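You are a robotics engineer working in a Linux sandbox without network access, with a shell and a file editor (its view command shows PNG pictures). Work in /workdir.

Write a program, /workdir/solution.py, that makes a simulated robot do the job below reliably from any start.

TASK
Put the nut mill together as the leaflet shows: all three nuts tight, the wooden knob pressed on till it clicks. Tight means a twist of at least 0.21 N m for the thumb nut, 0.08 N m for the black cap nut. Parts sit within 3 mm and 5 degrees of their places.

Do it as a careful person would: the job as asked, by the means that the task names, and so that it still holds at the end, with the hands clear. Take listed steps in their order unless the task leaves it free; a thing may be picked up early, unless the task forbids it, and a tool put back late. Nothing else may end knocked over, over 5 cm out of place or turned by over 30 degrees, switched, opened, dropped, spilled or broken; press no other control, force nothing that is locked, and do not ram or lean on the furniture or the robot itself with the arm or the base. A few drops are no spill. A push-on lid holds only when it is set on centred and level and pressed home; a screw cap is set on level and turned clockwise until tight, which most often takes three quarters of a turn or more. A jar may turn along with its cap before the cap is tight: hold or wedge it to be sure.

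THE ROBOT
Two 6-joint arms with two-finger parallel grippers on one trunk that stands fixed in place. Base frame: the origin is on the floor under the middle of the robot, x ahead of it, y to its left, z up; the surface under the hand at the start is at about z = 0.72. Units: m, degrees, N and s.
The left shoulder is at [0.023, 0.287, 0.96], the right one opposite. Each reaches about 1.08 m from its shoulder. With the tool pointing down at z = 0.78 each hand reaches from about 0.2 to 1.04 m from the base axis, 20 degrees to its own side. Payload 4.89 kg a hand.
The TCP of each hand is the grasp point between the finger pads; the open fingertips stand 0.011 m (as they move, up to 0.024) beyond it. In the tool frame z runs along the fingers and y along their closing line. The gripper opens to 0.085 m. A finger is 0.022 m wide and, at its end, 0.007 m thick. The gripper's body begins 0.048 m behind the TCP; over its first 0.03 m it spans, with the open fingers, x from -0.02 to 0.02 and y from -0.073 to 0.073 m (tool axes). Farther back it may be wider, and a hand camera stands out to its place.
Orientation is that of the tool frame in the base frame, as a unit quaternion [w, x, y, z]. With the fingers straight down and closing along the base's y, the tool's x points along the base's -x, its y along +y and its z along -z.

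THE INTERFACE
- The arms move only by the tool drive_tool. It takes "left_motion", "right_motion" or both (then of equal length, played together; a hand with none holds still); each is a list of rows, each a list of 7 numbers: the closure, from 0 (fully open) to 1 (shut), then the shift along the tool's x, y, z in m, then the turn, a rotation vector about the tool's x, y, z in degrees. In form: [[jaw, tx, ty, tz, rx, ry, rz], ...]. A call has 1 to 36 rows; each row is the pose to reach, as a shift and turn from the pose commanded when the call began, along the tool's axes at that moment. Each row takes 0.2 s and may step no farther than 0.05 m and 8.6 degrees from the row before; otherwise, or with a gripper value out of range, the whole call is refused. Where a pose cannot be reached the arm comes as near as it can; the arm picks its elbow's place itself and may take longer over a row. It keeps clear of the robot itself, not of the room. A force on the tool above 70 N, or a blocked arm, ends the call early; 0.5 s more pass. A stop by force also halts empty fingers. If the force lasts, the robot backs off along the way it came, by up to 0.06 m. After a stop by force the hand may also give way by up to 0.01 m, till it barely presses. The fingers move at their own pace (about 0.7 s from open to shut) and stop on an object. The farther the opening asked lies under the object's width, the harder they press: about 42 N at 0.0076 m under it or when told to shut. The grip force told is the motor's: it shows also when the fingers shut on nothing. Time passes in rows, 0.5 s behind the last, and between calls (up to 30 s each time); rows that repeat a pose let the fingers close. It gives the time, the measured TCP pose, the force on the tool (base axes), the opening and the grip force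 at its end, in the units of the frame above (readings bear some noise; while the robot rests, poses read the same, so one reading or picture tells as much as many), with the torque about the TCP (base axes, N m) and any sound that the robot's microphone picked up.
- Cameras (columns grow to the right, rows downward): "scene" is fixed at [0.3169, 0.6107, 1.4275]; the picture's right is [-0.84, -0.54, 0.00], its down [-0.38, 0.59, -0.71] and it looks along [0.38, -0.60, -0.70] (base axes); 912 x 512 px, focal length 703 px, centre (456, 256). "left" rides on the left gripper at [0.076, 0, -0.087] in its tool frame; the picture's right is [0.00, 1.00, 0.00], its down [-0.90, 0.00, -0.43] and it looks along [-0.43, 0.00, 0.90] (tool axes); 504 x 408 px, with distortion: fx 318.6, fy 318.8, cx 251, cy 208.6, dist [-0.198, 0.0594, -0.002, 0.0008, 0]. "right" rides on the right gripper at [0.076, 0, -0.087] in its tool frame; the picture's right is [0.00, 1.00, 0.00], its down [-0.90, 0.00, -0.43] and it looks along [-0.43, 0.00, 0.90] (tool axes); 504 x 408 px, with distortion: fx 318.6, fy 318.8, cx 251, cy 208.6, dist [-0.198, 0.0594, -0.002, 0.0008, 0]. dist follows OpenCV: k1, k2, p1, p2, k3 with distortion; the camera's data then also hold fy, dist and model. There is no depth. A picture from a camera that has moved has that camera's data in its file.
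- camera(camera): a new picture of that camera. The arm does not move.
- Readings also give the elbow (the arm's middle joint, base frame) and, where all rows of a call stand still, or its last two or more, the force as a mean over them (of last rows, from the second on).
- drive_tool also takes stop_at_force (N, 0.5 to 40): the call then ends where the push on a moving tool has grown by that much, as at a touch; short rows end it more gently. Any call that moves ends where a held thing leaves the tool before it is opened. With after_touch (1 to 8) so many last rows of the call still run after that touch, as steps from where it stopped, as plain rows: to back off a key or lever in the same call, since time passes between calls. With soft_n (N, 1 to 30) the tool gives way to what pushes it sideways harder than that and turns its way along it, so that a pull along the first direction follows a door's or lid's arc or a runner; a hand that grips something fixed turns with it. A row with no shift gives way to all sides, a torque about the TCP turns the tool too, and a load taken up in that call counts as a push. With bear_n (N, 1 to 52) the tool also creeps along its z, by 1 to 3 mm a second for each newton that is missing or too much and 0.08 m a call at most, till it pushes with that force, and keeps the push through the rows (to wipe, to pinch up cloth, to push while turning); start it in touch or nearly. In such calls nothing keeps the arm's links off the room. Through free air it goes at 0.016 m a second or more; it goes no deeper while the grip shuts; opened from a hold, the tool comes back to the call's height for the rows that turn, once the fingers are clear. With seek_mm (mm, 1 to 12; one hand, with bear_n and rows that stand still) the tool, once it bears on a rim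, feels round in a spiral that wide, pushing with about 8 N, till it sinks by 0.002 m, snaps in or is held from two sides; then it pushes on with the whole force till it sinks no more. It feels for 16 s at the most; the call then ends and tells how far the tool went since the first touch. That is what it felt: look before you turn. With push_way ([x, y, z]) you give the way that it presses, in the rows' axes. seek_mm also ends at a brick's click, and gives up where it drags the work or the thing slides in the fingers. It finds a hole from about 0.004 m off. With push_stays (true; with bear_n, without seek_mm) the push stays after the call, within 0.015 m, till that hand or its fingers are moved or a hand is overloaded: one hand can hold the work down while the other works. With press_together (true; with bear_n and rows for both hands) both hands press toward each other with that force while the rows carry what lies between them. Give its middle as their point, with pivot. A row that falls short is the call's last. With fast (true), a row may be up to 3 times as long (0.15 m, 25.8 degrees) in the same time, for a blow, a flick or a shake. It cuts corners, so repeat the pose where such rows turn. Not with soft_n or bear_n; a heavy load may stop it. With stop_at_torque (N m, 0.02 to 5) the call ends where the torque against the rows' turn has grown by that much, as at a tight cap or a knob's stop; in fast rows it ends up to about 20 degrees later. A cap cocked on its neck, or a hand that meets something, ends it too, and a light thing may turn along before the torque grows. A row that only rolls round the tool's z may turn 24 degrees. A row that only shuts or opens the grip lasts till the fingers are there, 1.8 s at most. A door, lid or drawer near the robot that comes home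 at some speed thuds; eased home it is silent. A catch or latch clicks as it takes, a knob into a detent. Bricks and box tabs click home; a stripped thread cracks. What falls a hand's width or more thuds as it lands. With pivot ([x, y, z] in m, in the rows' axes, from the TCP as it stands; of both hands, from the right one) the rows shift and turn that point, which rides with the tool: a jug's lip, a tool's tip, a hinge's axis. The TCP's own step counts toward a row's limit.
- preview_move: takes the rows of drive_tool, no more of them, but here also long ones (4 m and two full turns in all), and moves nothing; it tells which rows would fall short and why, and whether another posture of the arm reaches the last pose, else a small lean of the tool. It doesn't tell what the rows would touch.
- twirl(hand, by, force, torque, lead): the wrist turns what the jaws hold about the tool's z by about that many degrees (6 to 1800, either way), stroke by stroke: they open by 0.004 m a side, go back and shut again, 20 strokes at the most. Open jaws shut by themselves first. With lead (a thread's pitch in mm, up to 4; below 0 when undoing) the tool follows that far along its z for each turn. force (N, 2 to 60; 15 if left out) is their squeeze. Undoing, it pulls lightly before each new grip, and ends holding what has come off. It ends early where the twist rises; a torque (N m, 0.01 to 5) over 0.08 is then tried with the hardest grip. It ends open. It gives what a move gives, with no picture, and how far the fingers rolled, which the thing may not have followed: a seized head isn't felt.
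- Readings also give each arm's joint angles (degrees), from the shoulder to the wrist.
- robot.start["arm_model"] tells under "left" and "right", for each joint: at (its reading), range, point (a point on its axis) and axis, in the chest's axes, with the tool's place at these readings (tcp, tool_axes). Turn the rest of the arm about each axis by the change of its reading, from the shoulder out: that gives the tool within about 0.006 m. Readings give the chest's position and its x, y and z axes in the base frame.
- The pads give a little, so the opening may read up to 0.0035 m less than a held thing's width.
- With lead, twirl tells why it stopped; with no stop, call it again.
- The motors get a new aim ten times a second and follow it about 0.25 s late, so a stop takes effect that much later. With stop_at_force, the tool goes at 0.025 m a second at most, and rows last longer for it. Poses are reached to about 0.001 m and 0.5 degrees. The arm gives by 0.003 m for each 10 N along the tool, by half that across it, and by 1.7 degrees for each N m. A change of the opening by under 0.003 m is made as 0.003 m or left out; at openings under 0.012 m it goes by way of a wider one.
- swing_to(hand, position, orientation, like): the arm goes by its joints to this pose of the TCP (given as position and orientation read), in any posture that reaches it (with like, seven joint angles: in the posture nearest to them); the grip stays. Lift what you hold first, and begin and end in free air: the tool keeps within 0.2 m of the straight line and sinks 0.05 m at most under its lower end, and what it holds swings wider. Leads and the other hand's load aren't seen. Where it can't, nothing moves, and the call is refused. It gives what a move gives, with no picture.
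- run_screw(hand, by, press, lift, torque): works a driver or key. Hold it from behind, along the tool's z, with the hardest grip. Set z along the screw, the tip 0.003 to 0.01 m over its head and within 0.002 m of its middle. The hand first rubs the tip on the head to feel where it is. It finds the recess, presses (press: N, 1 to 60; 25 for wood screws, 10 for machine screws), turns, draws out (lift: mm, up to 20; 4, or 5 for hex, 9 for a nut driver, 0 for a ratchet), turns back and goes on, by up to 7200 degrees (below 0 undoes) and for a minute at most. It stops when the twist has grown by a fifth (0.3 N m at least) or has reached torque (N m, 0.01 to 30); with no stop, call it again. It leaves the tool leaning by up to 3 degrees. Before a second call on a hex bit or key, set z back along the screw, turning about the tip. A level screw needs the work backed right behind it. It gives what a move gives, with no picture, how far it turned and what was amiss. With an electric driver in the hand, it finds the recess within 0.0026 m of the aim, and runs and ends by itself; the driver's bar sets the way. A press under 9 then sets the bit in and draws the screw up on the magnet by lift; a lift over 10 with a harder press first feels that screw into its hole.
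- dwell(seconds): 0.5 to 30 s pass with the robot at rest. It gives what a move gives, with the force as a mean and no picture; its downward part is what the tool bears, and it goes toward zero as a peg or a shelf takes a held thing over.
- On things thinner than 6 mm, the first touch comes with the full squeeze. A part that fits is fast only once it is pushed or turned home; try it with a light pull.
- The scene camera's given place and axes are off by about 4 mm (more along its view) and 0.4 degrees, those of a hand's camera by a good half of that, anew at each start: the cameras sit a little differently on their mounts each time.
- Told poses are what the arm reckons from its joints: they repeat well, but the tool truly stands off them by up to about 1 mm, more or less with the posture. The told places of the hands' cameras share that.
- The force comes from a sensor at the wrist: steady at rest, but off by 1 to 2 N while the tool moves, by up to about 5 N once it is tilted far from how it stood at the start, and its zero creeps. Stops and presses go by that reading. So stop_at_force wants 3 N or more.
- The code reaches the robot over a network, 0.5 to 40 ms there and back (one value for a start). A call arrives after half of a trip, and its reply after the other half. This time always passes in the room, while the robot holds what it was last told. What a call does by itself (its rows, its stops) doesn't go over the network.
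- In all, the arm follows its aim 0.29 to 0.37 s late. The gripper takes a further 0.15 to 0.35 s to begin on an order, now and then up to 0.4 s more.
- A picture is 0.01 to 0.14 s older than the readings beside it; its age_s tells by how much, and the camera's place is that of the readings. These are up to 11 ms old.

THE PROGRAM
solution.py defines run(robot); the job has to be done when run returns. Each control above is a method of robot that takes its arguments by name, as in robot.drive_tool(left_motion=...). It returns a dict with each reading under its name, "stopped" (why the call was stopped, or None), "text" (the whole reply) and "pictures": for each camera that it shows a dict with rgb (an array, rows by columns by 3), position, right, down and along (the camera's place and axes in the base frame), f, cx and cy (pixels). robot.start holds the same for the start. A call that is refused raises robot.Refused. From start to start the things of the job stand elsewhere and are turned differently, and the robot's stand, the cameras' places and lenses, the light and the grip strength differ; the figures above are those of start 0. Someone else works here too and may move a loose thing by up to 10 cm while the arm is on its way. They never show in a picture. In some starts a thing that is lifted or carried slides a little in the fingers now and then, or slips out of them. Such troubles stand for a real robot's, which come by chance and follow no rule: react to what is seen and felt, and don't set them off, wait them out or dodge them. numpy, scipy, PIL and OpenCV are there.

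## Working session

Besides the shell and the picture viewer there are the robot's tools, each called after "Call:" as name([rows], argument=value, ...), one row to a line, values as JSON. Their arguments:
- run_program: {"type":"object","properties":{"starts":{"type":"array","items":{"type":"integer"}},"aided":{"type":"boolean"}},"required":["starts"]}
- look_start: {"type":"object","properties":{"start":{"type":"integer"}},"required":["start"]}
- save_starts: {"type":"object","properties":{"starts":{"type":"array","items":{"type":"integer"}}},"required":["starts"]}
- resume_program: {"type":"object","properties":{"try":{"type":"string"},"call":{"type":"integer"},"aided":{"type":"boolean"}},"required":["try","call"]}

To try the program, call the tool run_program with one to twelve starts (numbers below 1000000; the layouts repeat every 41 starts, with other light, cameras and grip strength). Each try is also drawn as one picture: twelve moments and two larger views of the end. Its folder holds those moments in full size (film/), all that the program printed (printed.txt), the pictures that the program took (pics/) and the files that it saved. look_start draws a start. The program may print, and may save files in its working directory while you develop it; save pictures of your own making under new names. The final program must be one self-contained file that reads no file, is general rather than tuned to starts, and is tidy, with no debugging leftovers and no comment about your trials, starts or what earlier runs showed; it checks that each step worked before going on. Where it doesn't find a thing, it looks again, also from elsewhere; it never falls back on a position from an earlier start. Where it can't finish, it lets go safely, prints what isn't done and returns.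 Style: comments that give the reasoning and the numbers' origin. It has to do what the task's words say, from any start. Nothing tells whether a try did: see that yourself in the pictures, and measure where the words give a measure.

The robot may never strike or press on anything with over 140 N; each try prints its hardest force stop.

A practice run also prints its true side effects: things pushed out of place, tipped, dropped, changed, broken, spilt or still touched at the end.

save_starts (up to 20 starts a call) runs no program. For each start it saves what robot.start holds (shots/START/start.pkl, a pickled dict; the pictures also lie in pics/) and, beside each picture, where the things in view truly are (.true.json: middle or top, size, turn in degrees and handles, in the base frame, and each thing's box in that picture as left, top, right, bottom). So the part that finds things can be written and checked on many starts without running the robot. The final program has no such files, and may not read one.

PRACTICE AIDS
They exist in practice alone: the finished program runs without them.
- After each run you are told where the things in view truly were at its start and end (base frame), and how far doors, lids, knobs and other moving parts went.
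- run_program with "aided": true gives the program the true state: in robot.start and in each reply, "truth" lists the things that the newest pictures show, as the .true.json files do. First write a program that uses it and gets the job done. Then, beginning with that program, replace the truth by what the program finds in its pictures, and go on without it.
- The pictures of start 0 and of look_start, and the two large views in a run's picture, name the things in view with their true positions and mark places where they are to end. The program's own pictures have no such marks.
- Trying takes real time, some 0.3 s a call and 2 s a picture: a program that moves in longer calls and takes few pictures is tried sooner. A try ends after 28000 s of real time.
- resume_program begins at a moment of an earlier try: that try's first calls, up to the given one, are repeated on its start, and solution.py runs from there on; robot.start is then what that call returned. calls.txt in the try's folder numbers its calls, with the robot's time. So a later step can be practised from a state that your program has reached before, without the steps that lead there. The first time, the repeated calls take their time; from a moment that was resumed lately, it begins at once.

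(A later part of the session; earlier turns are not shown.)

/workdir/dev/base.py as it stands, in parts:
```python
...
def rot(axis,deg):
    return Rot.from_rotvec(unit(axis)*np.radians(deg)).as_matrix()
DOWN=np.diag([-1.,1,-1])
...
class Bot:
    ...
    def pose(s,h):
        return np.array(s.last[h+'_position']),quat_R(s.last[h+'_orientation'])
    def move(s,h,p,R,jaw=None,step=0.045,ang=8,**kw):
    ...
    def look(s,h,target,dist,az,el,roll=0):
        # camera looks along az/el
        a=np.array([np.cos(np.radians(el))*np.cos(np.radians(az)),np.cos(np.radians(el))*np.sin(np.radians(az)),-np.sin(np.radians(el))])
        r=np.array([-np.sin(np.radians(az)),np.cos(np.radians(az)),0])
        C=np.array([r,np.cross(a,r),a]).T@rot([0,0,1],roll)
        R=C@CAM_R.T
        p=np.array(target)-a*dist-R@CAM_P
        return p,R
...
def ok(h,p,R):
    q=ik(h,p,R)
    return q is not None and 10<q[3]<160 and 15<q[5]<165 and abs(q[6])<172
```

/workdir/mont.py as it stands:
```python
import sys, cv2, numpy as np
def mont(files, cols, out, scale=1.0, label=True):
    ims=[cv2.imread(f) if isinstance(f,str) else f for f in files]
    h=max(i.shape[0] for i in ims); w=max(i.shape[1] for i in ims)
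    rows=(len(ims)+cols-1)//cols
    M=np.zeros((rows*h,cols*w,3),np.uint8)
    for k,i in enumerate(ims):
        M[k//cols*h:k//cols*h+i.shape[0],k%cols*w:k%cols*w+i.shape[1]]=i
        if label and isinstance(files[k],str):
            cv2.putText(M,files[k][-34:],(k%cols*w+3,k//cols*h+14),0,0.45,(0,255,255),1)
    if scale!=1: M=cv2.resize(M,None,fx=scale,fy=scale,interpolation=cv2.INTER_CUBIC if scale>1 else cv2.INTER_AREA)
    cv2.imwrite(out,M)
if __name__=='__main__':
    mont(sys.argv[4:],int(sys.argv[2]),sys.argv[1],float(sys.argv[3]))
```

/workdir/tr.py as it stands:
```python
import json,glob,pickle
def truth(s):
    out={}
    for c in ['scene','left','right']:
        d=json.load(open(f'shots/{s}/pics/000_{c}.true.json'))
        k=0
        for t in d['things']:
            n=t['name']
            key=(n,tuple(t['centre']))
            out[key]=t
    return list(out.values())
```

View /workdir/v/a.png

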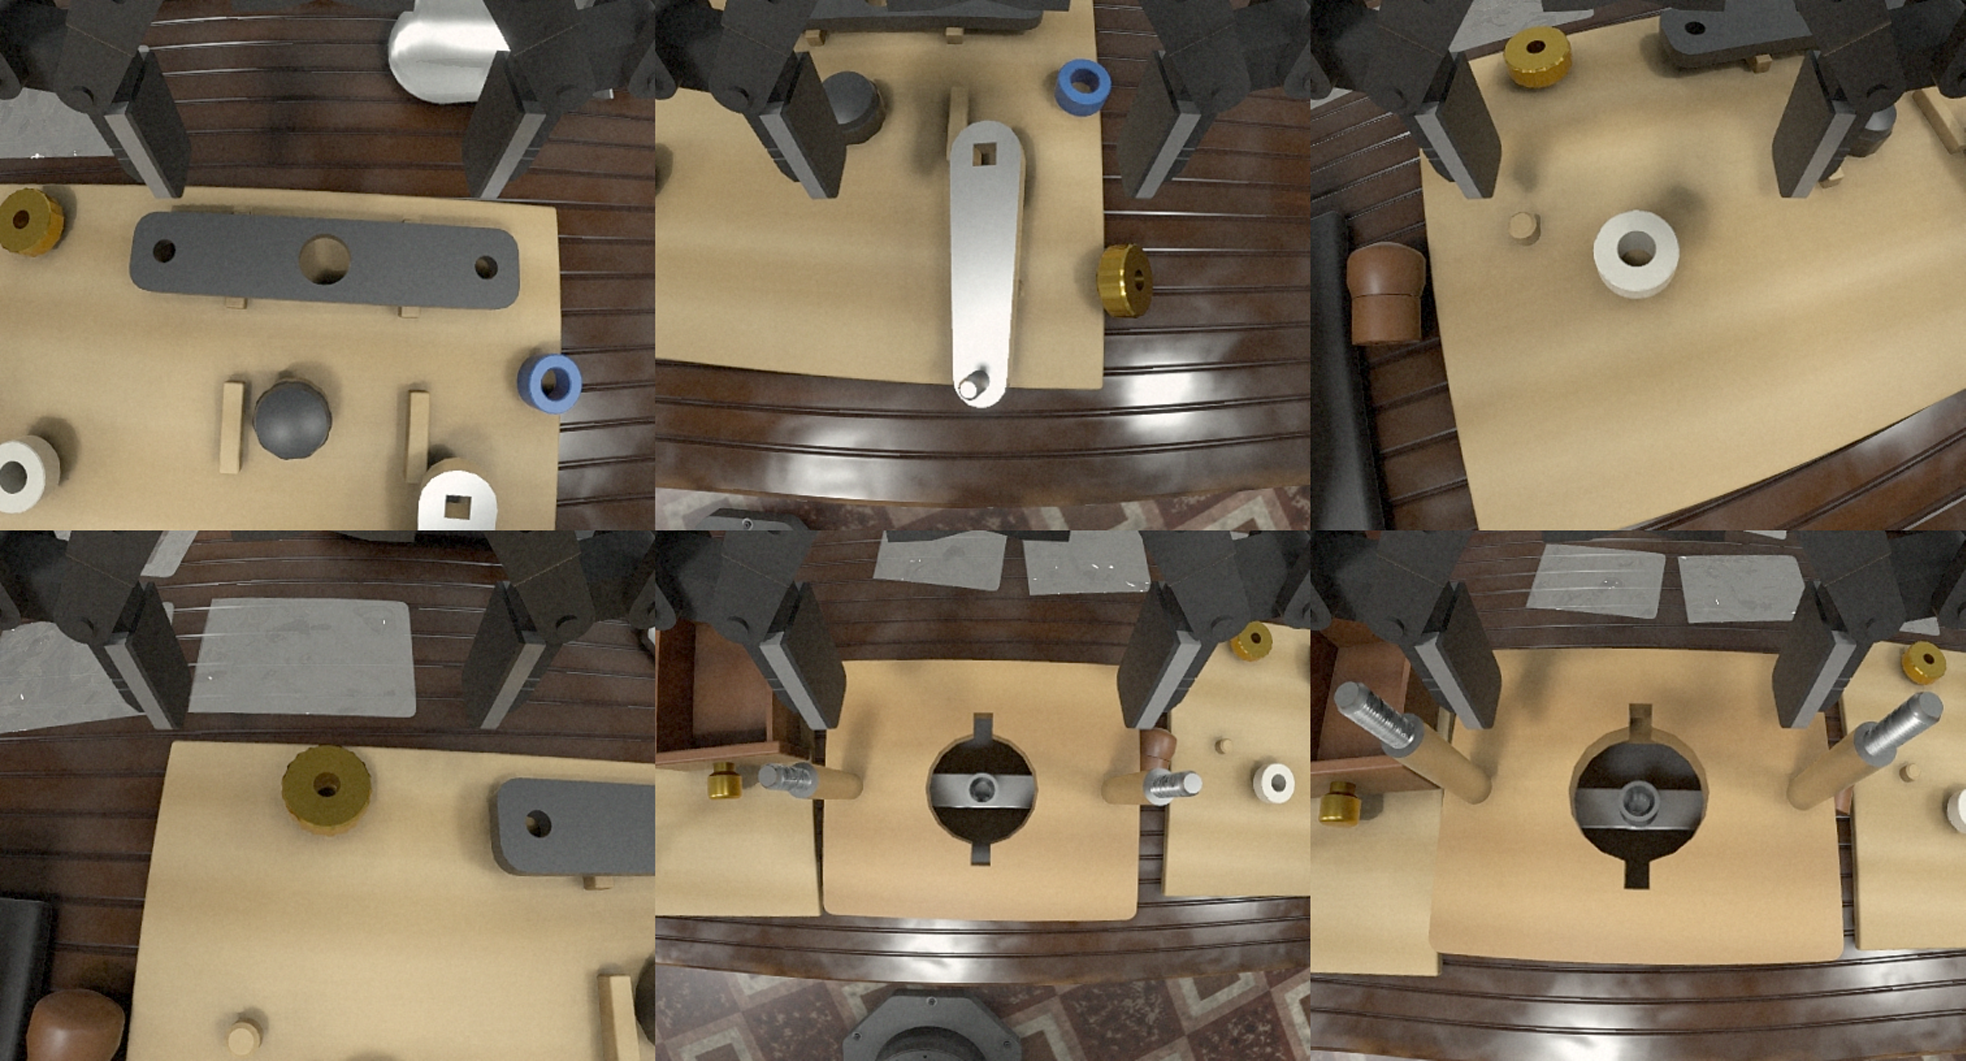

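View /workdir/v/b.png

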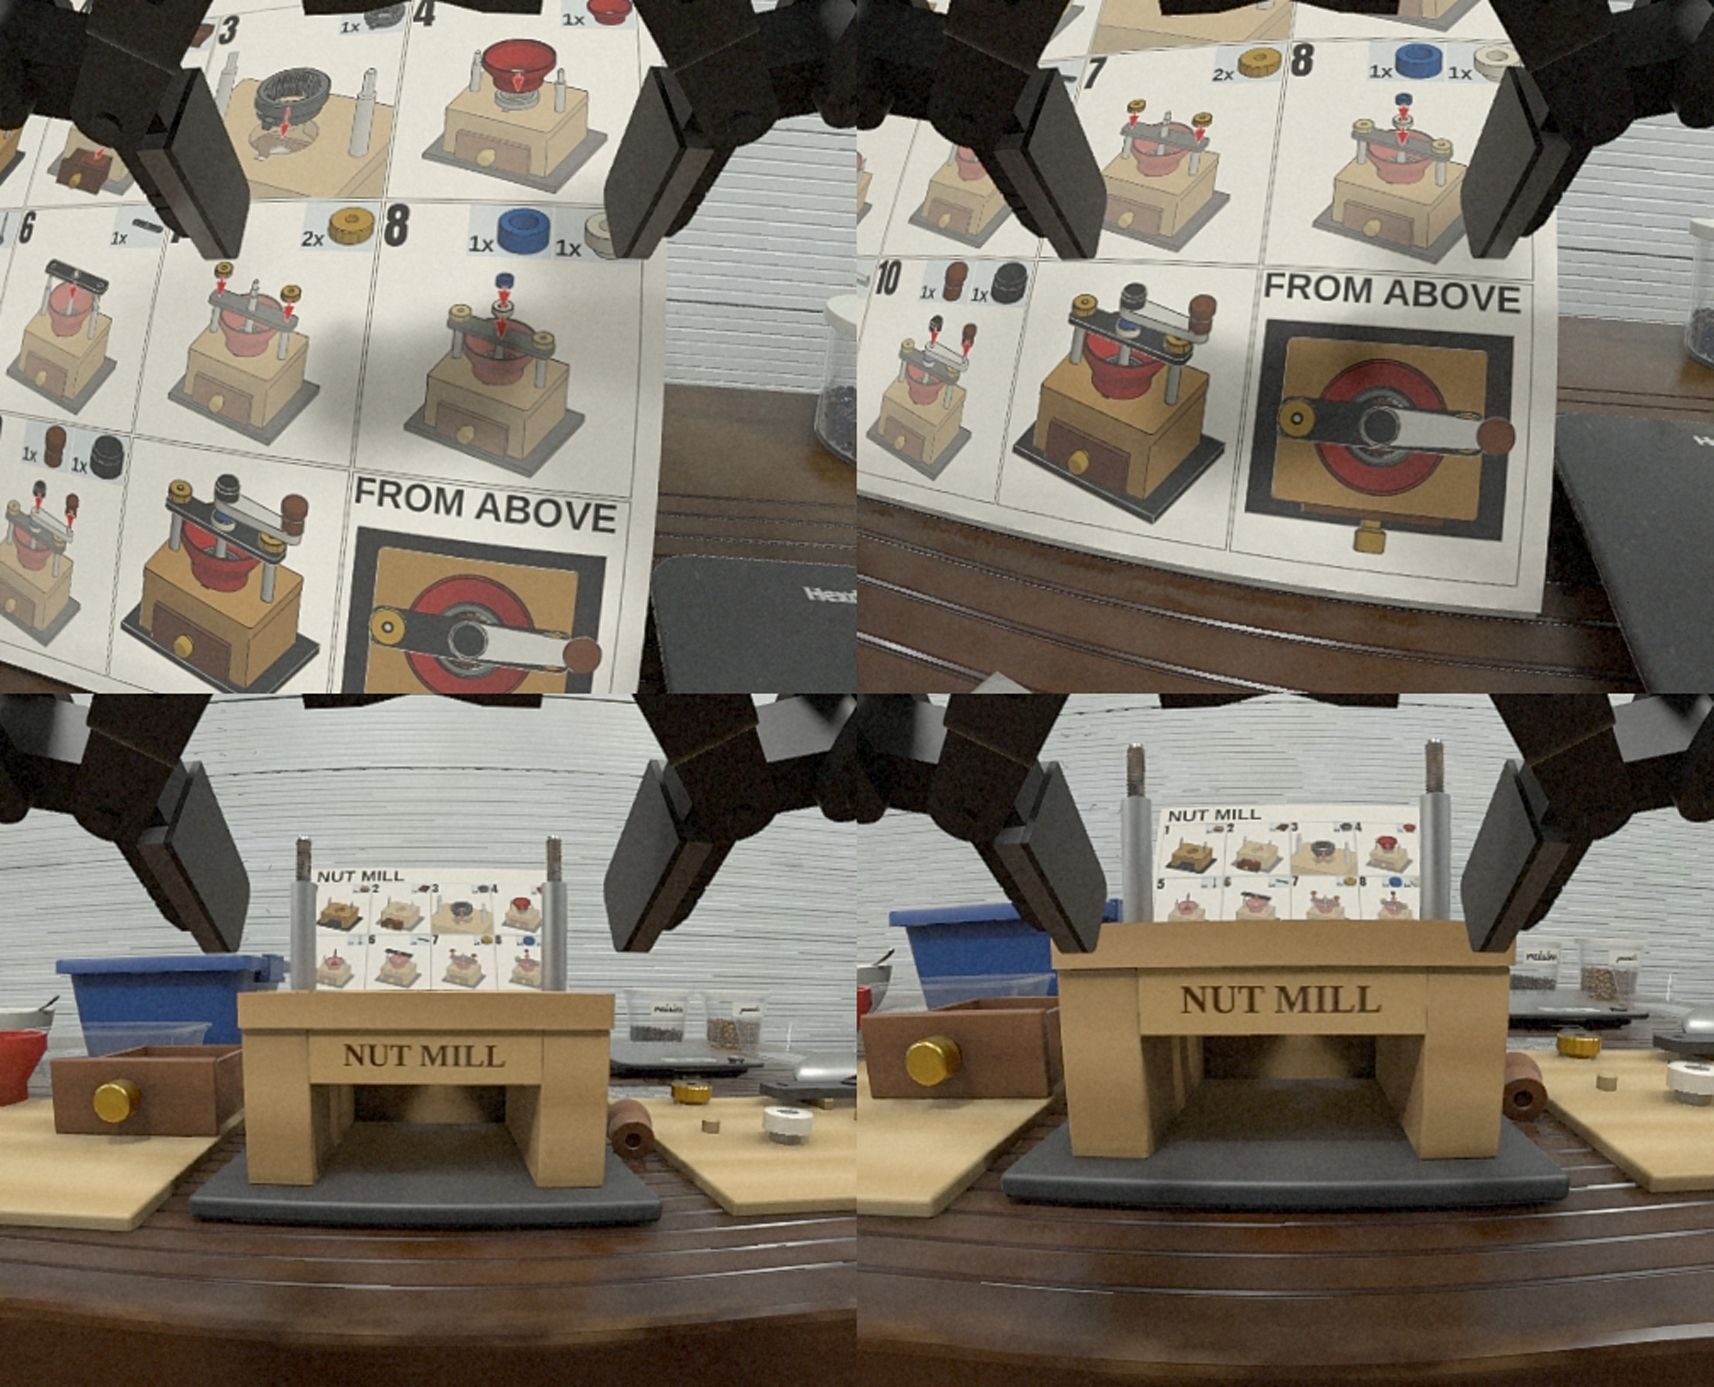

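View /workdir/v/c.png

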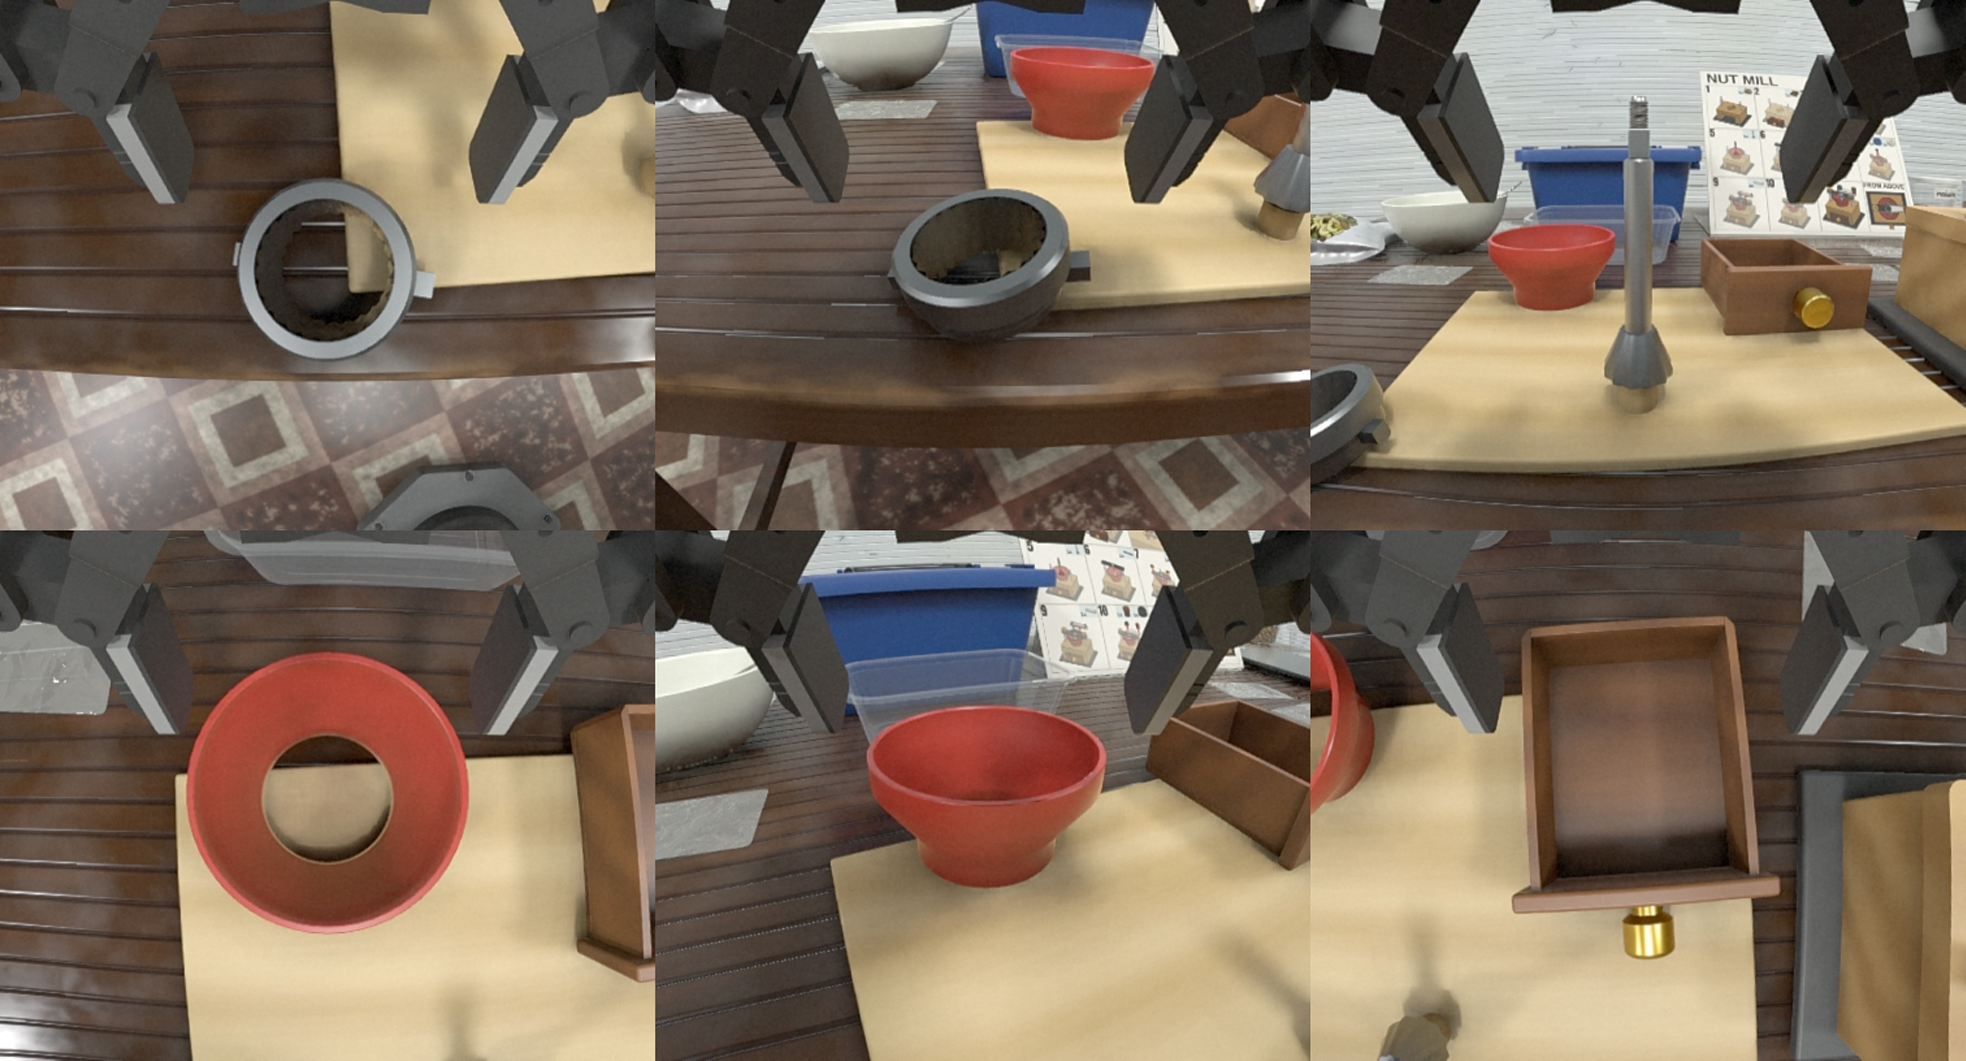

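```bash
cd /workdir
cat > meas.py <<'E'
import json,numpy as np,cv2
def cam(f): 
    c=json.load(open(f.replace('.png','.json'))); return c
def ray(c,u,v):
    K=np.array([[c['f'],0,c['cx']],[0,c['fy'],c['cy']],[0,0,1]])
    x,y=cv2.undistortPointsIter(np.array([[[u,v]]],float),K,np.array(c['dist']),None,None,(3,50,1e-9))[0,0]
    return np.array(c['position']),np.array(c['along'])+x*np.array(c['right'])+y*np.array(c['down'])
def hit(c,u,v,ax,val):
    p,d=ray(c,u,v); return p+d*(val-p[ax])/d[ax]
def tile(X,Y,s):
    return 503-((X%(504*s)+.5)/s-.5),407-((Y%(408*s)+.5)/s-.5)
E
python3 -c "
from meas import *
np.set_printoptions(precision=1,suppress=True)
P='runs/007_start5/pics/'
def m(f,s,ax,val,o,**pts):
    c=cam(P+f+'.png')
    for k,(X,Y) in pts.items(): print(f,k,(hit(c,*tile(X,Y,s),ax,val)-o)*1000)
o=np.array([.698,-.132,.72])
m('046_right',1.7,0,.698-.075,o,baseTL=(1003,1178),baseBL=(1003,1200),baseTR=(1568,1175))
m('046_right',1.7,0,.698-.058,o,legBL=(1073,1157),legBLi=(1147,1157),legBRi=(1424,1157),legBR=(1497,1157),lintL=(1141,1034),lintR=(1426,1034),topBL=(1054,967),topT=(1280,920),topB=(1280,966),topTL=(1052,926))
m('046_right',1.7,0,.698,o,shL=(1121,797),shL2=(1152,797),stL=(1127,745),stL2=(1144,745),top=(1136,742),shR=(1420,793),shR2=(1451,793))
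m('030_right',1.3,2,.72+.092,o,hl=(1569,793),hr=(1709,793),k1=(1629,704),k2=(1651,704),k3=(1625,889),k4=(1649,889),tl=(1430,950),tr=(1843,955),tm=(1640,964),tb=(1640,648),post=(1475,785),post2=(1805,790))
for z in (.06,.07,.08): m('030_right',1.3,2,.72+z,o,c=(1640,801),cl=(1619,801),cr=(1660,801),b1=(1600,790),b2=(1600,828))
for z in (.06,.07,.08): m('025_right',1.3,2,.72+z,o,c=(983,789),cl=(967,789),cr=(999,789),b1=(950,775),b2=(950,808))
o=np.array([.794,-.462,.72])
m('006_right',1.3,2,.744,o,h1=(164,251),h1e=(175,251),h2=(486,266),c1=(299,259),c2=(351,259),e1=(131,250),e2=(520,270))
m('006_right',1.3,2,.740,o,col1=(527,383),col2=(581,383),in1=(540,383),in2=(569,383))
m('006_right',1.3,2,.736,o,r1=(224,382),r1b=(221,471),r1c=(240,473),r2=(410,391),r2b=(409,482),r2c=(428,482),r3=(227,305),r4=(401,314))
o=np.array([.641,.15,.728])
m('061_left',1.3,0,.641,o,top=(1638,96),t1=(1630,110),t2=(1647,110),sq=(1630,129),sq2=(1649,129),sh=(1624,158),sh2=(1653,158),c0=(1626,331),c1=(1618,334),c2=(1659,334),c3=(1604,372),c4=(1672,372),so=(1615,398),so2=(1663,398))
o=np.array([.763,.044,.728])
m('076_left',1.3,2,.728+.04,o,a=(1522,632),b=(1736,620),c=(1531,888),d=(1758,872),wi=(1531,640))
m('076_left',1.3,2,.728+.046,o,a=(1512,897),b=(1779,877),c=(1513,912),d=(1779,894))
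m('076_left',1.3,2,.728+.023,o,a=(1622,925),b=(1674,925),c=(1648,958),d=(1648,916),n1=(1638,910),n2=(1658,910))
"
```

```text
046_right baseTL [-75.   91.7  10.1]
046_right baseBL [-75.   92.9   2.2]
046_right baseTR [-75.  -90.6  10.7]
046_right legBL [-58.   73.9  11. ]
046_right legBLi [-58.   47.4  11.7]
046_right legBRi [-58.  -46.5  11.4]
046_right legBR [-58.  -72.6  10.6]
046_right lintL [-58.   46.7  54.1]
046_right lintR [-58.  -45.   53.7]
046_right topBL [-58.   75.   76.3]
046_right topT [-58.    1.7  89.7]
046_right topB [-58.    1.8  75.4]
046_right topTL [-58.   75.   89.5]
046_right shL [  0.   68.9 144.4]
046_right shL2 [  0.   55.5 143.7]
046_right stL [  0.   66.3 166.6]
046_right stL2 [  0.   58.9 166.1]
046_right top [  0.   62.4 167.6]
046_right shR [  0.  -55.8 144.7]
046_right shR2 [  0.  -69.1 145.3]
030_right hl [-1.  25.7 92. ]
030_right hr [ -0.7 -25.7  92. ]
030_right k1 [35.  4. 92.]
030_right k2 [35.1 -4.6 92. ]
030_right k3 [-35.3   4.7  92. ]
030_right k4 [-35.2  -3.7  92. ]
030_right tl [-59.   74.2  92. ]
030_right tr [-60.1 -73.2  92. ]
030_right tm [-60.7  -0.7  92. ]
030_right tb [61.  -0.2 92. ]
030_right post [ 2. 62. 92.]
030_right post2 [  0.7 -62.9  92. ]
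030_right c [ 3.6 -0.5 60. ]
030_right cl [ 3.6  8.8 60. ]
030_right cr [ 3.7 -9.4 60. ]
030_right b1 [ 8.6 17.3 60. ]
030_right b2 [-8.5 16.9 60. ]
030_right c [ 1.3 -0.5 70. ]
030_right cl [ 1.3  8.3 70. ]
030_right cr [ 1.3 -8.9 70. ]
030_right b1 [ 6.  16.4 70. ]
030_right b2 [-10.2  15.9  70. ]
030_right c [-1.  -0.5 80. ]
030_right cl [-1.1  7.8 80. ]
030_right cr [-1.  -8.3 80. ]
030_right b1 [ 3.4 15.4 80. ]
030_right b2 [-11.9  15.   80. ]
025_right c [ 0.8 -0.5 60. ]
025_right cl [ 0.8  8.1 60. ]
025_right cr [ 0.8 -9.1 60. ]
025_right b1 [ 8.3 17.3 60. ]
025_right b2 [-9.5 17.2 60. ]
025_right c [ 0.5 -0.5 70. ]
025_right cl [ 0.5  7.7 70. ]
025_right cr [ 0.5 -8.8 70. ]
025_right b1 [ 7.6 16.5 70. ]
025_right b2 [-9.3 16.4 70. ]
025_right c [ 0.2 -0.5 80. ]
025_right cl [ 0.1  7.3 80. ]
025_right cr [ 0.2 -8.4 80. ]
025_right b1 [ 7.  15.7 80. ]
025_right b2 [-9.2 15.6 80. ]
006_right h1 [ 2.  61.6 24. ]
006_right h1e [ 2.  57.2 24. ]
006_right h2 [ -3.1 -61.7  24. ]
006_right c1 [-0.9  9.5 24. ]
006_right c2 [-0.7 -9.8 24. ]
006_right e1 [ 2.3 75.4 24. ]
006_right e2 [ -4.6 -75.7  24. ]
006_right col1 [-48.1 -78.5  20. ]
006_right col2 [ -49.4 -102.4   20. ]
006_right in1 [-48.4 -84.1  20. ]
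006_right in2 [-49.1 -97.   20. ]
006_right r1 [-47.2  38.1  16. ]
006_right r1b [-81.4  39.   16. ]
006_right r1c [-81.8  31.6  16. ]
006_right r2 [-50.1 -32.8  16. ]
006_right r2b [-85.1 -32.6  16. ]
006_right r2c [-85.4 -40.   16. ]
006_right r3 [-17.7  37.8  16. ]
006_right r4 [-20.8 -29.6  16. ]
061_left top [  0.   -1.3 137.5]
061_left t1 [  0.    1.9 131.9]
061_left t2 [  0.   -5.  131.9]
061_left sq [  0.    1.9 124.2]
061_left sq2 [  0.   -5.8 124.2]
061_left sh [  0.    4.4 112.4]
061_left sh2 [  0.   -7.5 112.4]
061_left c0 [ 0.   4.  35.3]
061_left c1 [ 0.   7.7 33.7]
061_left c2 [  0.  -11.1  33.8]
061_left c3 [ 0.  14.6 13.7]
061_left c4 [  0.  -17.7  13.7]
061_left so [ 0.   9.7 -0.9]
061_left so2 [  0.  -13.8  -0.9]
076_left a [63.7 47.8 40. ]
076_left b [ 68.9 -43.3  40. ]
076_left c [-42.3  41.1  40. ]
076_left d [-36.4 -48.7  40. ]
076_left wi [59.8 43.6 40. ]
076_left a [-44.9  47.   46. ]
076_left b [-37.8 -55.3  46. ]
076_left c [-50.7  46.7  46. ]
076_left d [-44.4 -55.3  46. ]
076_left a [-60.7   5.8  23. ]
076_left b [-60.9 -16.7  23. ]
076_left c [-75.4  -5.4  23. ]
076_left d [-56.9  -5.4  23. ]
076_left n1 [-54.2  -1.1  23. ]
076_left n2 [-54.3  -9.7  23. ]
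```

```bash
cd /workdir; cat > dev/ex1.py <<'E'
def run(robot):
    b=Bot(robot)
    T={}
    for t in robot.start['truth']: T.setdefault(t['name'],np.array(t['centre']))
    log=[]
    def view(h,t,d,az,el,name,roll=0):
        for e in range(el,30,-6):
            p,R=b.look(h,t,d,az,e,roll)
            if ok(h,p,R): break
        else: print('no',name); return
        b.move(h,p,R); b.move(h,p,R)
        r=b.r.camera(camera=h)
        log.append(dict(name=name,hand=h,pic=r['pictures'][h],pose=b.pose(h),truth=r['truth']))
    m=T['mill body']; br=T['black bridge']
    b.move('left',[0.55,0.3,1.05],DOWN)
    rb=np.array([br[0]-.073,br[1]+.045,.73])
    for dx,dy in [(-.03,-.12),(.04,0),(-.03,.12)]:
        view('right',rb+[dx,dy,0],0.34,0,76,'survey')
    view('right',[m[0],m[1],.8],0.29,0,76,'mill')
    b.move('right',[0.55,-0.4,1.05],DOWN)
    lb=np.array([rb[0],rb[1]+.565,.73])
    for dx,dy in [(-.03,.12),(.04,0),(-.03,-.12)]:
        view('left',lb+[dx,dy,0],0.34,0,76,'survey')
    pickle.dump(log,open('log.pkl','wb'))
E
cat dev/base.py dev/ex1.py > solution.py
```

```text
(no output)
```

Call:
run_program(starts=[0,3,7,11], aided=true)

```text
start 0: the program ran to its end; ended at 23 s after 23 calls; force stops 0; side effects: none; picture: runs/008_start0/film.png
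truly, at the start (base frame, m): mill body middle [0.709, -0.085, 0.805], turned -91.0 degrees; catch drawer middle [0.783, 0.097, 0.751], turned 95.0 degrees; grinding ring middle [0.709, 0.351, 0.738], turned 104.0 degrees; red hopper middle [0.784, 0.24, 0.754], turned 176.0 degrees; grinding shaft middle [0.635, 0.287, 0.735], turned 101.0 degrees; black bridge middle [0.781, -0.426, 0.74], turned -85.0 degrees; white bush middle [0.694, -0.309, 0.737], turned 140.0 degrees; blue collar middle [0.648, -0.457, 0.734], turned -165.0 degrees; mill crank middle [0.65, -0.515, 0.746], turned -6.0 degrees; thumb nut middle [0.651, -0.252, 0.735], turned -152.0 degrees; thumb nut middle [0.738, -0.243, 0.735], turned -154.0 degrees; black cap nut middle [0.618, -0.403, 0.738], turned -112.0 degrees; wooden knob middle [0.832, -0.224, 0.733], turned -142.0 degrees; hopper board middle [0.71, 0.194, 0.731], turned -93.0 degrees; mill parts board middle [0.705, -0.388, 0.728], turned -85.0 degrees; small zip bag middle [0.882, -0.269, 0.722]
truly, at the end (base frame, m): mill body middle [0.709, -0.085, 0.805], turned -91.0 degrees; catch drawer middle [0.783, 0.097, 0.751], turned 95.0 degrees; grinding ring middle [0.709, 0.351, 0.738], turned 104.0 degrees; red hopper middle [0.784, 0.24, 0.754], turned 176.0 degrees; grinding shaft middle [0.635, 0.287, 0.735], turned 101.0 degrees; black bridge middle [0.781, -0.426, 0.74], turned -85.0 degrees; white bush middle [0.694, -0.309, 0.737], turned 140.0 degrees; blue collar middle [0.648, -0.457, 0.734], turned -165.0 degrees; mill crank middle [0.65, -0.515, 0.746], turned -6.0 degrees; thumb nut middle [0.651, -0.252, 0.735], turned -152.0 degrees; thumb nut middle [0.738, -0.243, 0.735], turned -154.0 degrees; black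 cap nut middle [0.618, -0.403, 0.738], turned -112.0 degrees; wooden knob middle [0.832, -0.224, 0.733], turned -142.0 degrees; hopper board middle [0.71, 0.194, 0.731], turned -93.0 degrees; small zip bag middle [0.885, -0.049, 0.722]; mill parts board middle [0.705, -0.388, 0.728], turned -85.0 degrees

start 3: the program ran to its end; ended at 23 s after 23 calls; force stops 0; side effects: none; picture: runs/008_start3/film.png
truly, at the start (base frame, m): mill body middle [0.875, -0.133, 0.805], turned -90.0 degrees; catch drawer middle [0.875, 0.034, 0.751], turned 93.0 degrees; grinding ring middle [0.785, 0.156, 0.74], turned 142.0 degrees; red hopper middle [0.955, 0.199, 0.754], turned 76.0 degrees; grinding shaft middle [0.765, 0.002, 0.735], turned -179.0 degrees; black bridge middle [0.945, -0.474, 0.74], turned -86.0 degrees; white bush middle [0.775, -0.266, 0.733], turned 7.0 degrees; blue collar middle [0.888, -0.378, 0.734], turned 5.0 degrees; mill crank middle [0.86, -0.554, 0.745], turned -73.0 degrees; thumb nut middle [0.793, -0.407, 0.735], turned -134.0 degrees; thumb nut middle [0.846, -0.316, 0.735], turned 110.0 degrees; black cap nut middle [0.897, -0.285, 0.738], turned 172.0 degrees; wooden knob middle [0.973, -0.343, 0.739], turned 51.0 degrees
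truly, at the end (base frame, m): mill body middle [0.875, -0.133, 0.805], turned -90.0 degrees; catch drawer middle [0.875, 0.034, 0.751], turned 93.0 degrees; grinding ring middle [0.785, 0.156, 0.74], turned 142.0 degrees; red hopper middle [0.955, 0.199, 0.754], turned 76.0 degrees; grinding shaft middle [0.765, 0.002, 0.735], turned -179.0 degrees; black bridge middle [0.945, -0.474, 0.74], turned -86.0 degrees; white bush middle [0.775, -0.266, 0.733], turned 7.0 degrees; blue collar middle [0.888, -0.378, 0.734], turned 5.0 degrees; mill crank middle [0.86, -0.554, 0.745], turned -73.0 degrees; thumb nut middle [0.793, -0.407, 0.735], turned -134.0 degrees; thumb nut middle [0.846, -0.316, 0.735], turned 110.0 degrees; black cap nut middle [0.897, -0.285, 0.738], turned 172.0 degrees; wooden knob middle [0.973, -0.343, 0.739], turned 51.0 degrees; hopper board middle [0.855, 0.142, 0.731], turned -90.0 degrees; small zip bag middle [1.035, -0.098, 0.722]; small zip bag middle [1.03, -0.208, 0.722]
truly, parts that move: kitchen scale tare button slides from 0 (shut) to 2 (open) mm: -0 at the start, -0 to -0 on the way, -0 at the end

start 7: the program ran to its end; ended at 23 s after 23 calls; force stops 0; side effects: none; picture: runs/008_start7/film.png
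truly, at the start (base frame, m): mill body middle [0.749, -0.098, 0.805], turned -5.0 degrees; catch drawer middle [0.755, 0.107, 0.751], turned -90.0 degrees; grinding ring middle [0.639, 0.278, 0.738], turned 164.0 degrees; red hopper middle [0.851, 0.343, 0.751], turned -32.0 degrees; grinding shaft middle [0.912, 0.107, 0.731], turned 169.0 degrees; black bridge middle [0.827, -0.403, 0.74], turned -90.0 degrees; white bush middle [0.647, -0.526, 0.733], turned 157.0 degrees; blue collar middle [0.844, -0.513, 0.732], turned -27.0 degrees; mill crank middle [0.748, -0.513, 0.741], turned -111.0 degrees; thumb nut middle [0.731, -0.26, 0.735], turned 33.0 degrees; thumb nut middle [0.666, -0.3, 0.735], turned -148.0 degrees; black cap nut middle [0.66, -0.426, 0.738], turned -101.0 degrees; wooden knob middle [0.698, -0.356, 0.742], turned -26.0 degrees; mill parts board middle [0.755, -0.358, 0.728], turned -90.0 degrees; hopper board middle [0.755, 0.192, 0.731], turned -90.0 degrees; flour scoop middle [0.95, -0.53, 0.736], turned -86.0 degrees
truly, at the end (base frame, m): mill body middle [0.749, -0.098, 0.805], turned -5.0 degrees; catch drawer middle [0.755, 0.107, 0.751], turned -90.0 degrees; grinding ring middle [0.639, 0.278, 0.738], turned 164.0 degrees; red hopper middle [0.851, 0.343, 0.751], turned -32.0 degrees; grinding shaft middle [0.912, 0.107, 0.731], turned 169.0 degrees; black bridge middle [0.827, -0.403, 0.74], turned -90.0 degrees; white bush middle [0.647, -0.526, 0.733], turned 157.0 degrees; blue collar middle [0.844, -0.513, 0.732], turned -27.0 degrees; mill crank middle [0.748, -0.513, 0.741], turned -111.0 degrees; thumb nut middle [0.731, -0.26, 0.735], turned 33.0 degrees; thumb nut middle [0.666, -0.3, 0.735], turned -148.0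 degrees; black cap nut middle [0.66, -0.426, 0.738], turned -101.0 degrees; wooden knob middle [0.698, -0.356, 0.742], turned -26.0 degrees; hopper board middle [0.755, 0.192, 0.731], turned -90.0 degrees; small zip bag middle [0.935, -0.049, 0.722]; mill parts board middle [0.755, -0.358, 0.728], turned -90.0 degrees

start 11: the program ran to its end; ended at 26 s after 23 calls; force stops 0; side effects: none; picture: runs/008_start11/film.png
truly, at the start (base frame, m): mill body middle [0.711, 0.013, 0.805], turned 0.0 degrees; catch drawer middle [0.83, 0.223, 0.751], turned -31.0 degrees; grinding ring middle [0.688, 0.435, 0.74], turned 114.0 degrees; red hopper middle [0.803, 0.391, 0.754], turned -87.0 degrees; grinding shaft middle [0.686, 0.167, 0.737], turned 1.0 degrees; black bridge middle [0.827, -0.303, 0.74], turned -90.0 degrees; white bush middle [0.729, -0.216, 0.737], turned 172.0 degrees; blue collar middle [0.774, -0.198, 0.734], turned -133.0 degrees; mill crank middle [0.641, -0.245, 0.74], turned -114.0 degrees; thumb nut middle [0.711, -0.372, 0.735], turned -77.0 degrees; thumb nut middle [0.71, -0.098, 0.729], turned 3.0 degrees; black cap nut middle [0.832, -0.18, 0.738], turned -48.0 degrees; wooden knob middle [0.883, -0.11, 0.733], turned -8.0 degrees; hopper board middle [0.765, 0.298, 0.731], turned -87.0 degrees; mill parts board middle [0.755, -0.258, 0.728], turned -90.0 degrees; small zip bag middle [0.935, 0.051, 0.722]
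truly, at the end (base frame, m): mill body middle [0.711, 0.013, 0.805], turned 0.0 degrees; catch drawer middle [0.83, 0.223, 0.751], turned -31.0 degrees; grinding ring middle [0.688, 0.435, 0.74], turned 114.0 degrees; red hopper middle [0.803, 0.391, 0.754], turned -87.0 degrees; grinding shaft middle [0.686, 0.167, 0.737], turned 1.0 degrees; black bridge middle [0.827, -0.303, 0.74], turned -90.0 degrees; white bush middle [0.729, -0.216, 0.737], turned 172.0 degrees; blue collar middle [0.774, -0.198, 0.734], turned -133.0 degrees; mill crank middle [0.641, -0.245, 0.74], turned -114.0 degrees; thumb nut middle [0.711, -0.372, 0.735], turned -77.0 degrees; thumb nut middle [0.71, -0.098, 0.729], turned 3.0 degrees; black cap nut middle [0.832, -0.18, 0.738], turned -48.0 degrees; wooden knob middle [0.883, -0.11, 0.733], turned -8.0 degrees; hopper board middle [0.765, 0.298, 0.731], turned -87.0 degrees; small zip bag middle [0.935, 0.051, 0.722]; clear tub middle [1.001, 0.339, 0.747], turned -90.0 degrees
```

```bash
cd /workdir; ls runs runs/*start11
```

```text
runs:
004_start1
005_start1
006_start20
007_start5
008_start0
008_start11
008_start3
008_start7

runs/008_start11:
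calls.txt
film
film.png
log.pkl
pics
printed.txt
solution.py
```

```bash
cd /workdir; python3 -c "
import cv2,glob,numpy as np,pickle
from mont import mont
ims=[]
for s in (3,11):
    L=pickle.load(open(f'runs/008_start{s}/log.pkl','rb'))
    ims+=[cv2.rotate(L[k]['pic']['rgb'][...,::-1].copy(),cv2.ROTATE_180) for k in (4,6,3,2,1,0)]
mont(ims,4,'v/a.png',1)"
```

```text
(no output)
```

View /workdir/v/a.png

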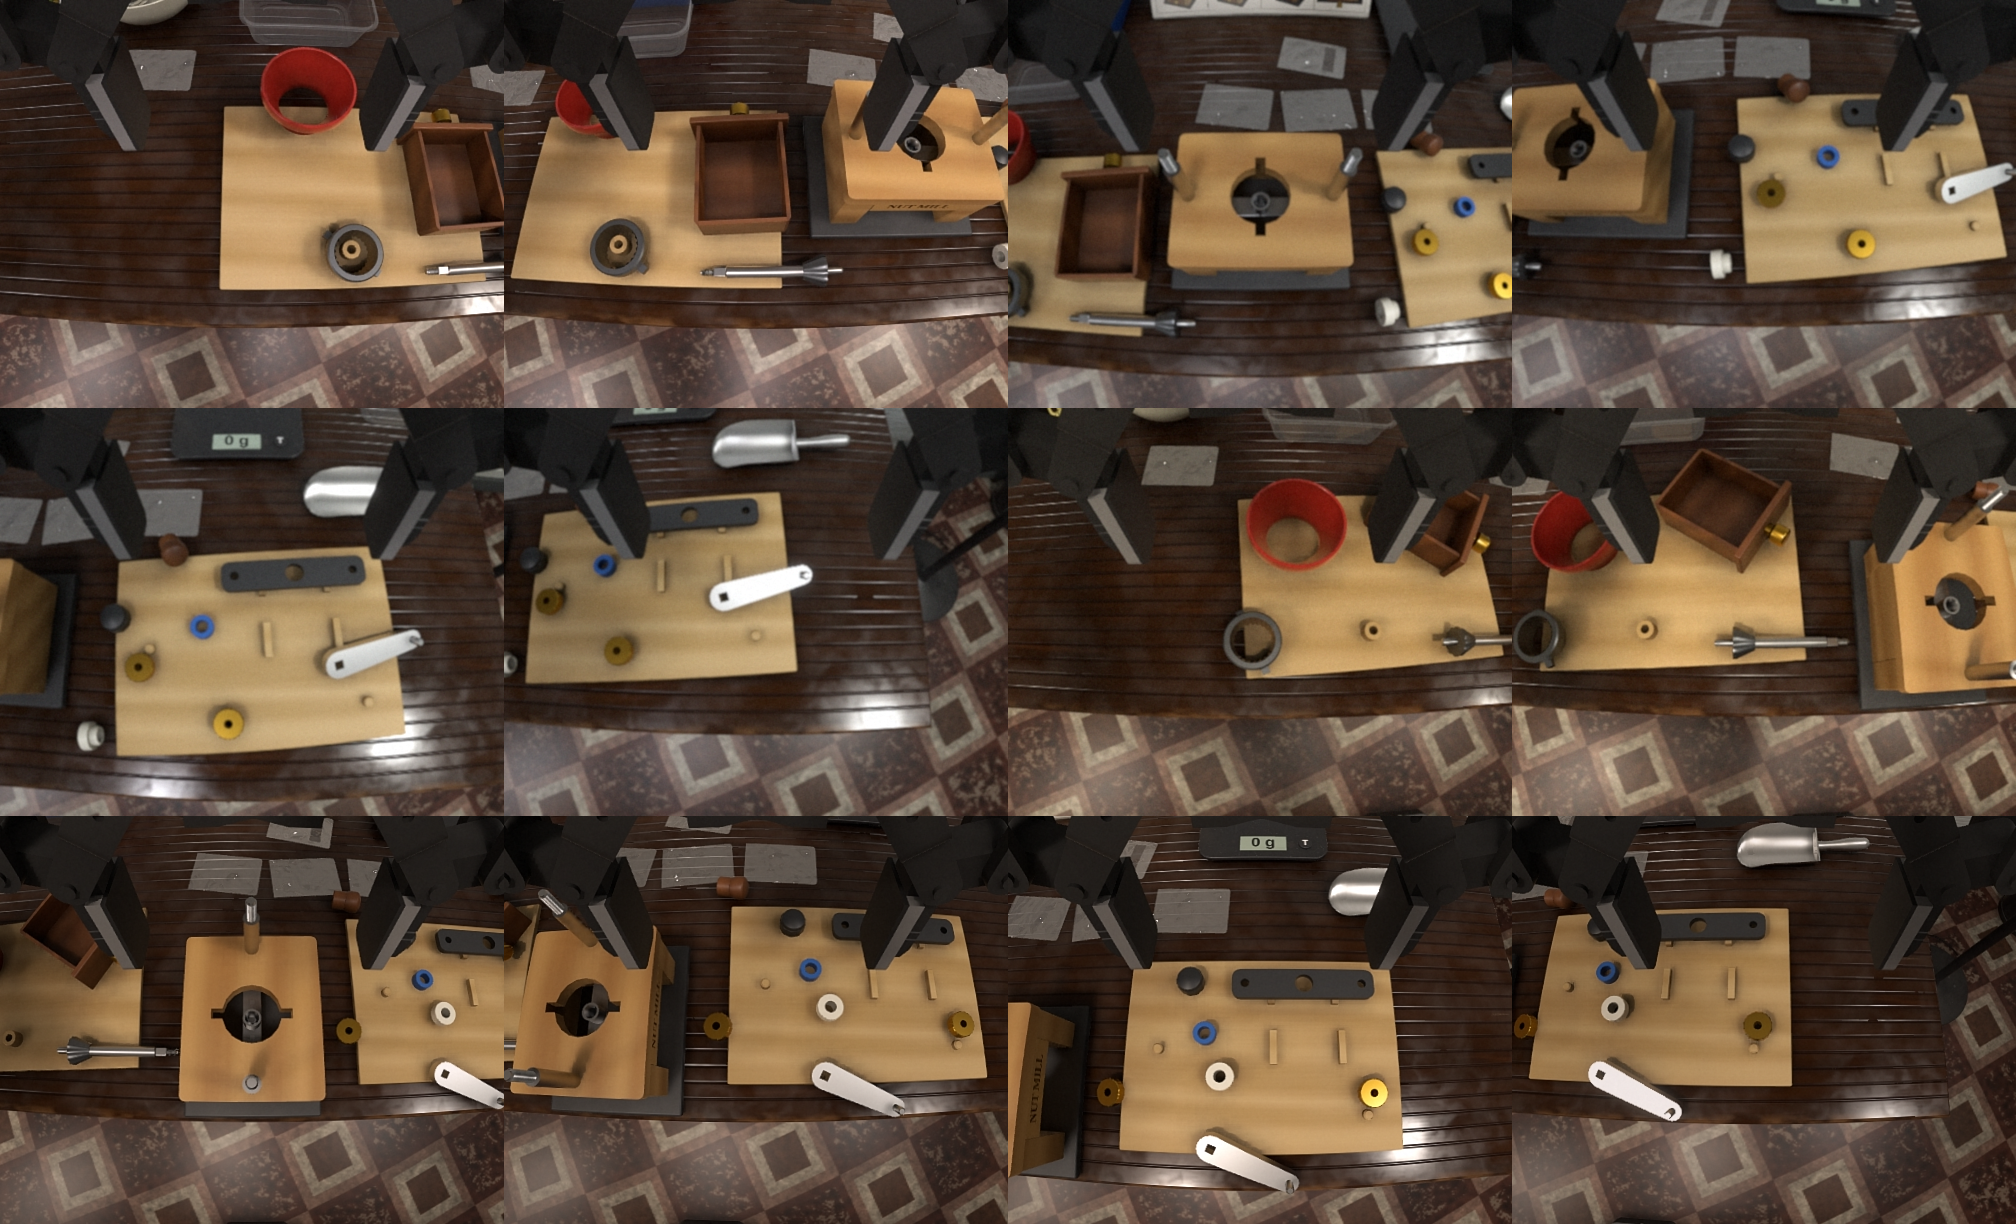

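```bash
cd /workdir; cat > dev/ex1.py <<'E'
def run(robot):
    b=Bot(robot)
    T={}
    for t in robot.start['truth']: T.setdefault(t['name'],np.array(t['centre']))
    log=[]
    def shot(h,name):
        r=b.r.camera(camera=h)
        log.append(dict(name=name,hand=h,pic=r['pictures'][h],pose=b.pose(h),truth=r['truth'],last={k:v for k,v in b.last.items() if k not in('pictures','truth')}))
    def view(h,t,d,az,el,name,roll=0):
        p,R=b.look(h,t,d,az,el,roll)
        if not ok(h,p,R) or (name=='mill' and p[2]<0.915): print('no',name,az,el,roll,p); return
        b.move(h,p,R); b.move(h,p,R); shot(h,name)
    m=T['mill body']
    for h,o,s in (('right','left',1),('left','right',-1)):
        b.move(o,[0.55,0.4*s,1.05],DOWN)
        for az,el,roll in [(0,85,0),(0,65,0),(0,45,0),(60*s,60,0),(110*s,70,0),(-50*s,60,0),(-100*s,70,0),(0,70,40)]:
            view(h,[m[0],m[1],.82],0.25,az,el,'mill',roll)
    b.move('left',[0.72,0.1,0.95],DOWN)
    view('right',[0.72,0.1,1.04],0.33,45,0,'g')
    for yaw,jaw in ((45,0),(45,.65),(45,1),(135,0),(-45,0)):
        b.move('left',[0.72,0.1,0.95],rot([0,0,1],yaw)@DOWN,jaw=jaw);b.move('left',[0.72,0.1,0.95],rot([0,0,1],yaw)@DOWN);b.move('left',[0.72,0.1,0.95],rot([0,0,1],yaw)@DOWN)
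        shot('right','grip')
    b.move('left',[0.72,0.2,0.85],DOWN)
    for jaw in (0,.3,.5,.65,.8,.9,1):
        for k in range(3): b.move('left',[0.72,0.2,0.85],DOWN,jaw=jaw)
        print(jaw,b.last['left_finger_gap'],b.last['left_grasp_force']); shot('left','jaw')
    pickle.dump(log,open('log.pkl','wb'))
E
cat dev/base.py dev/ex1.py > solution.py
```

```text
(no output)
```

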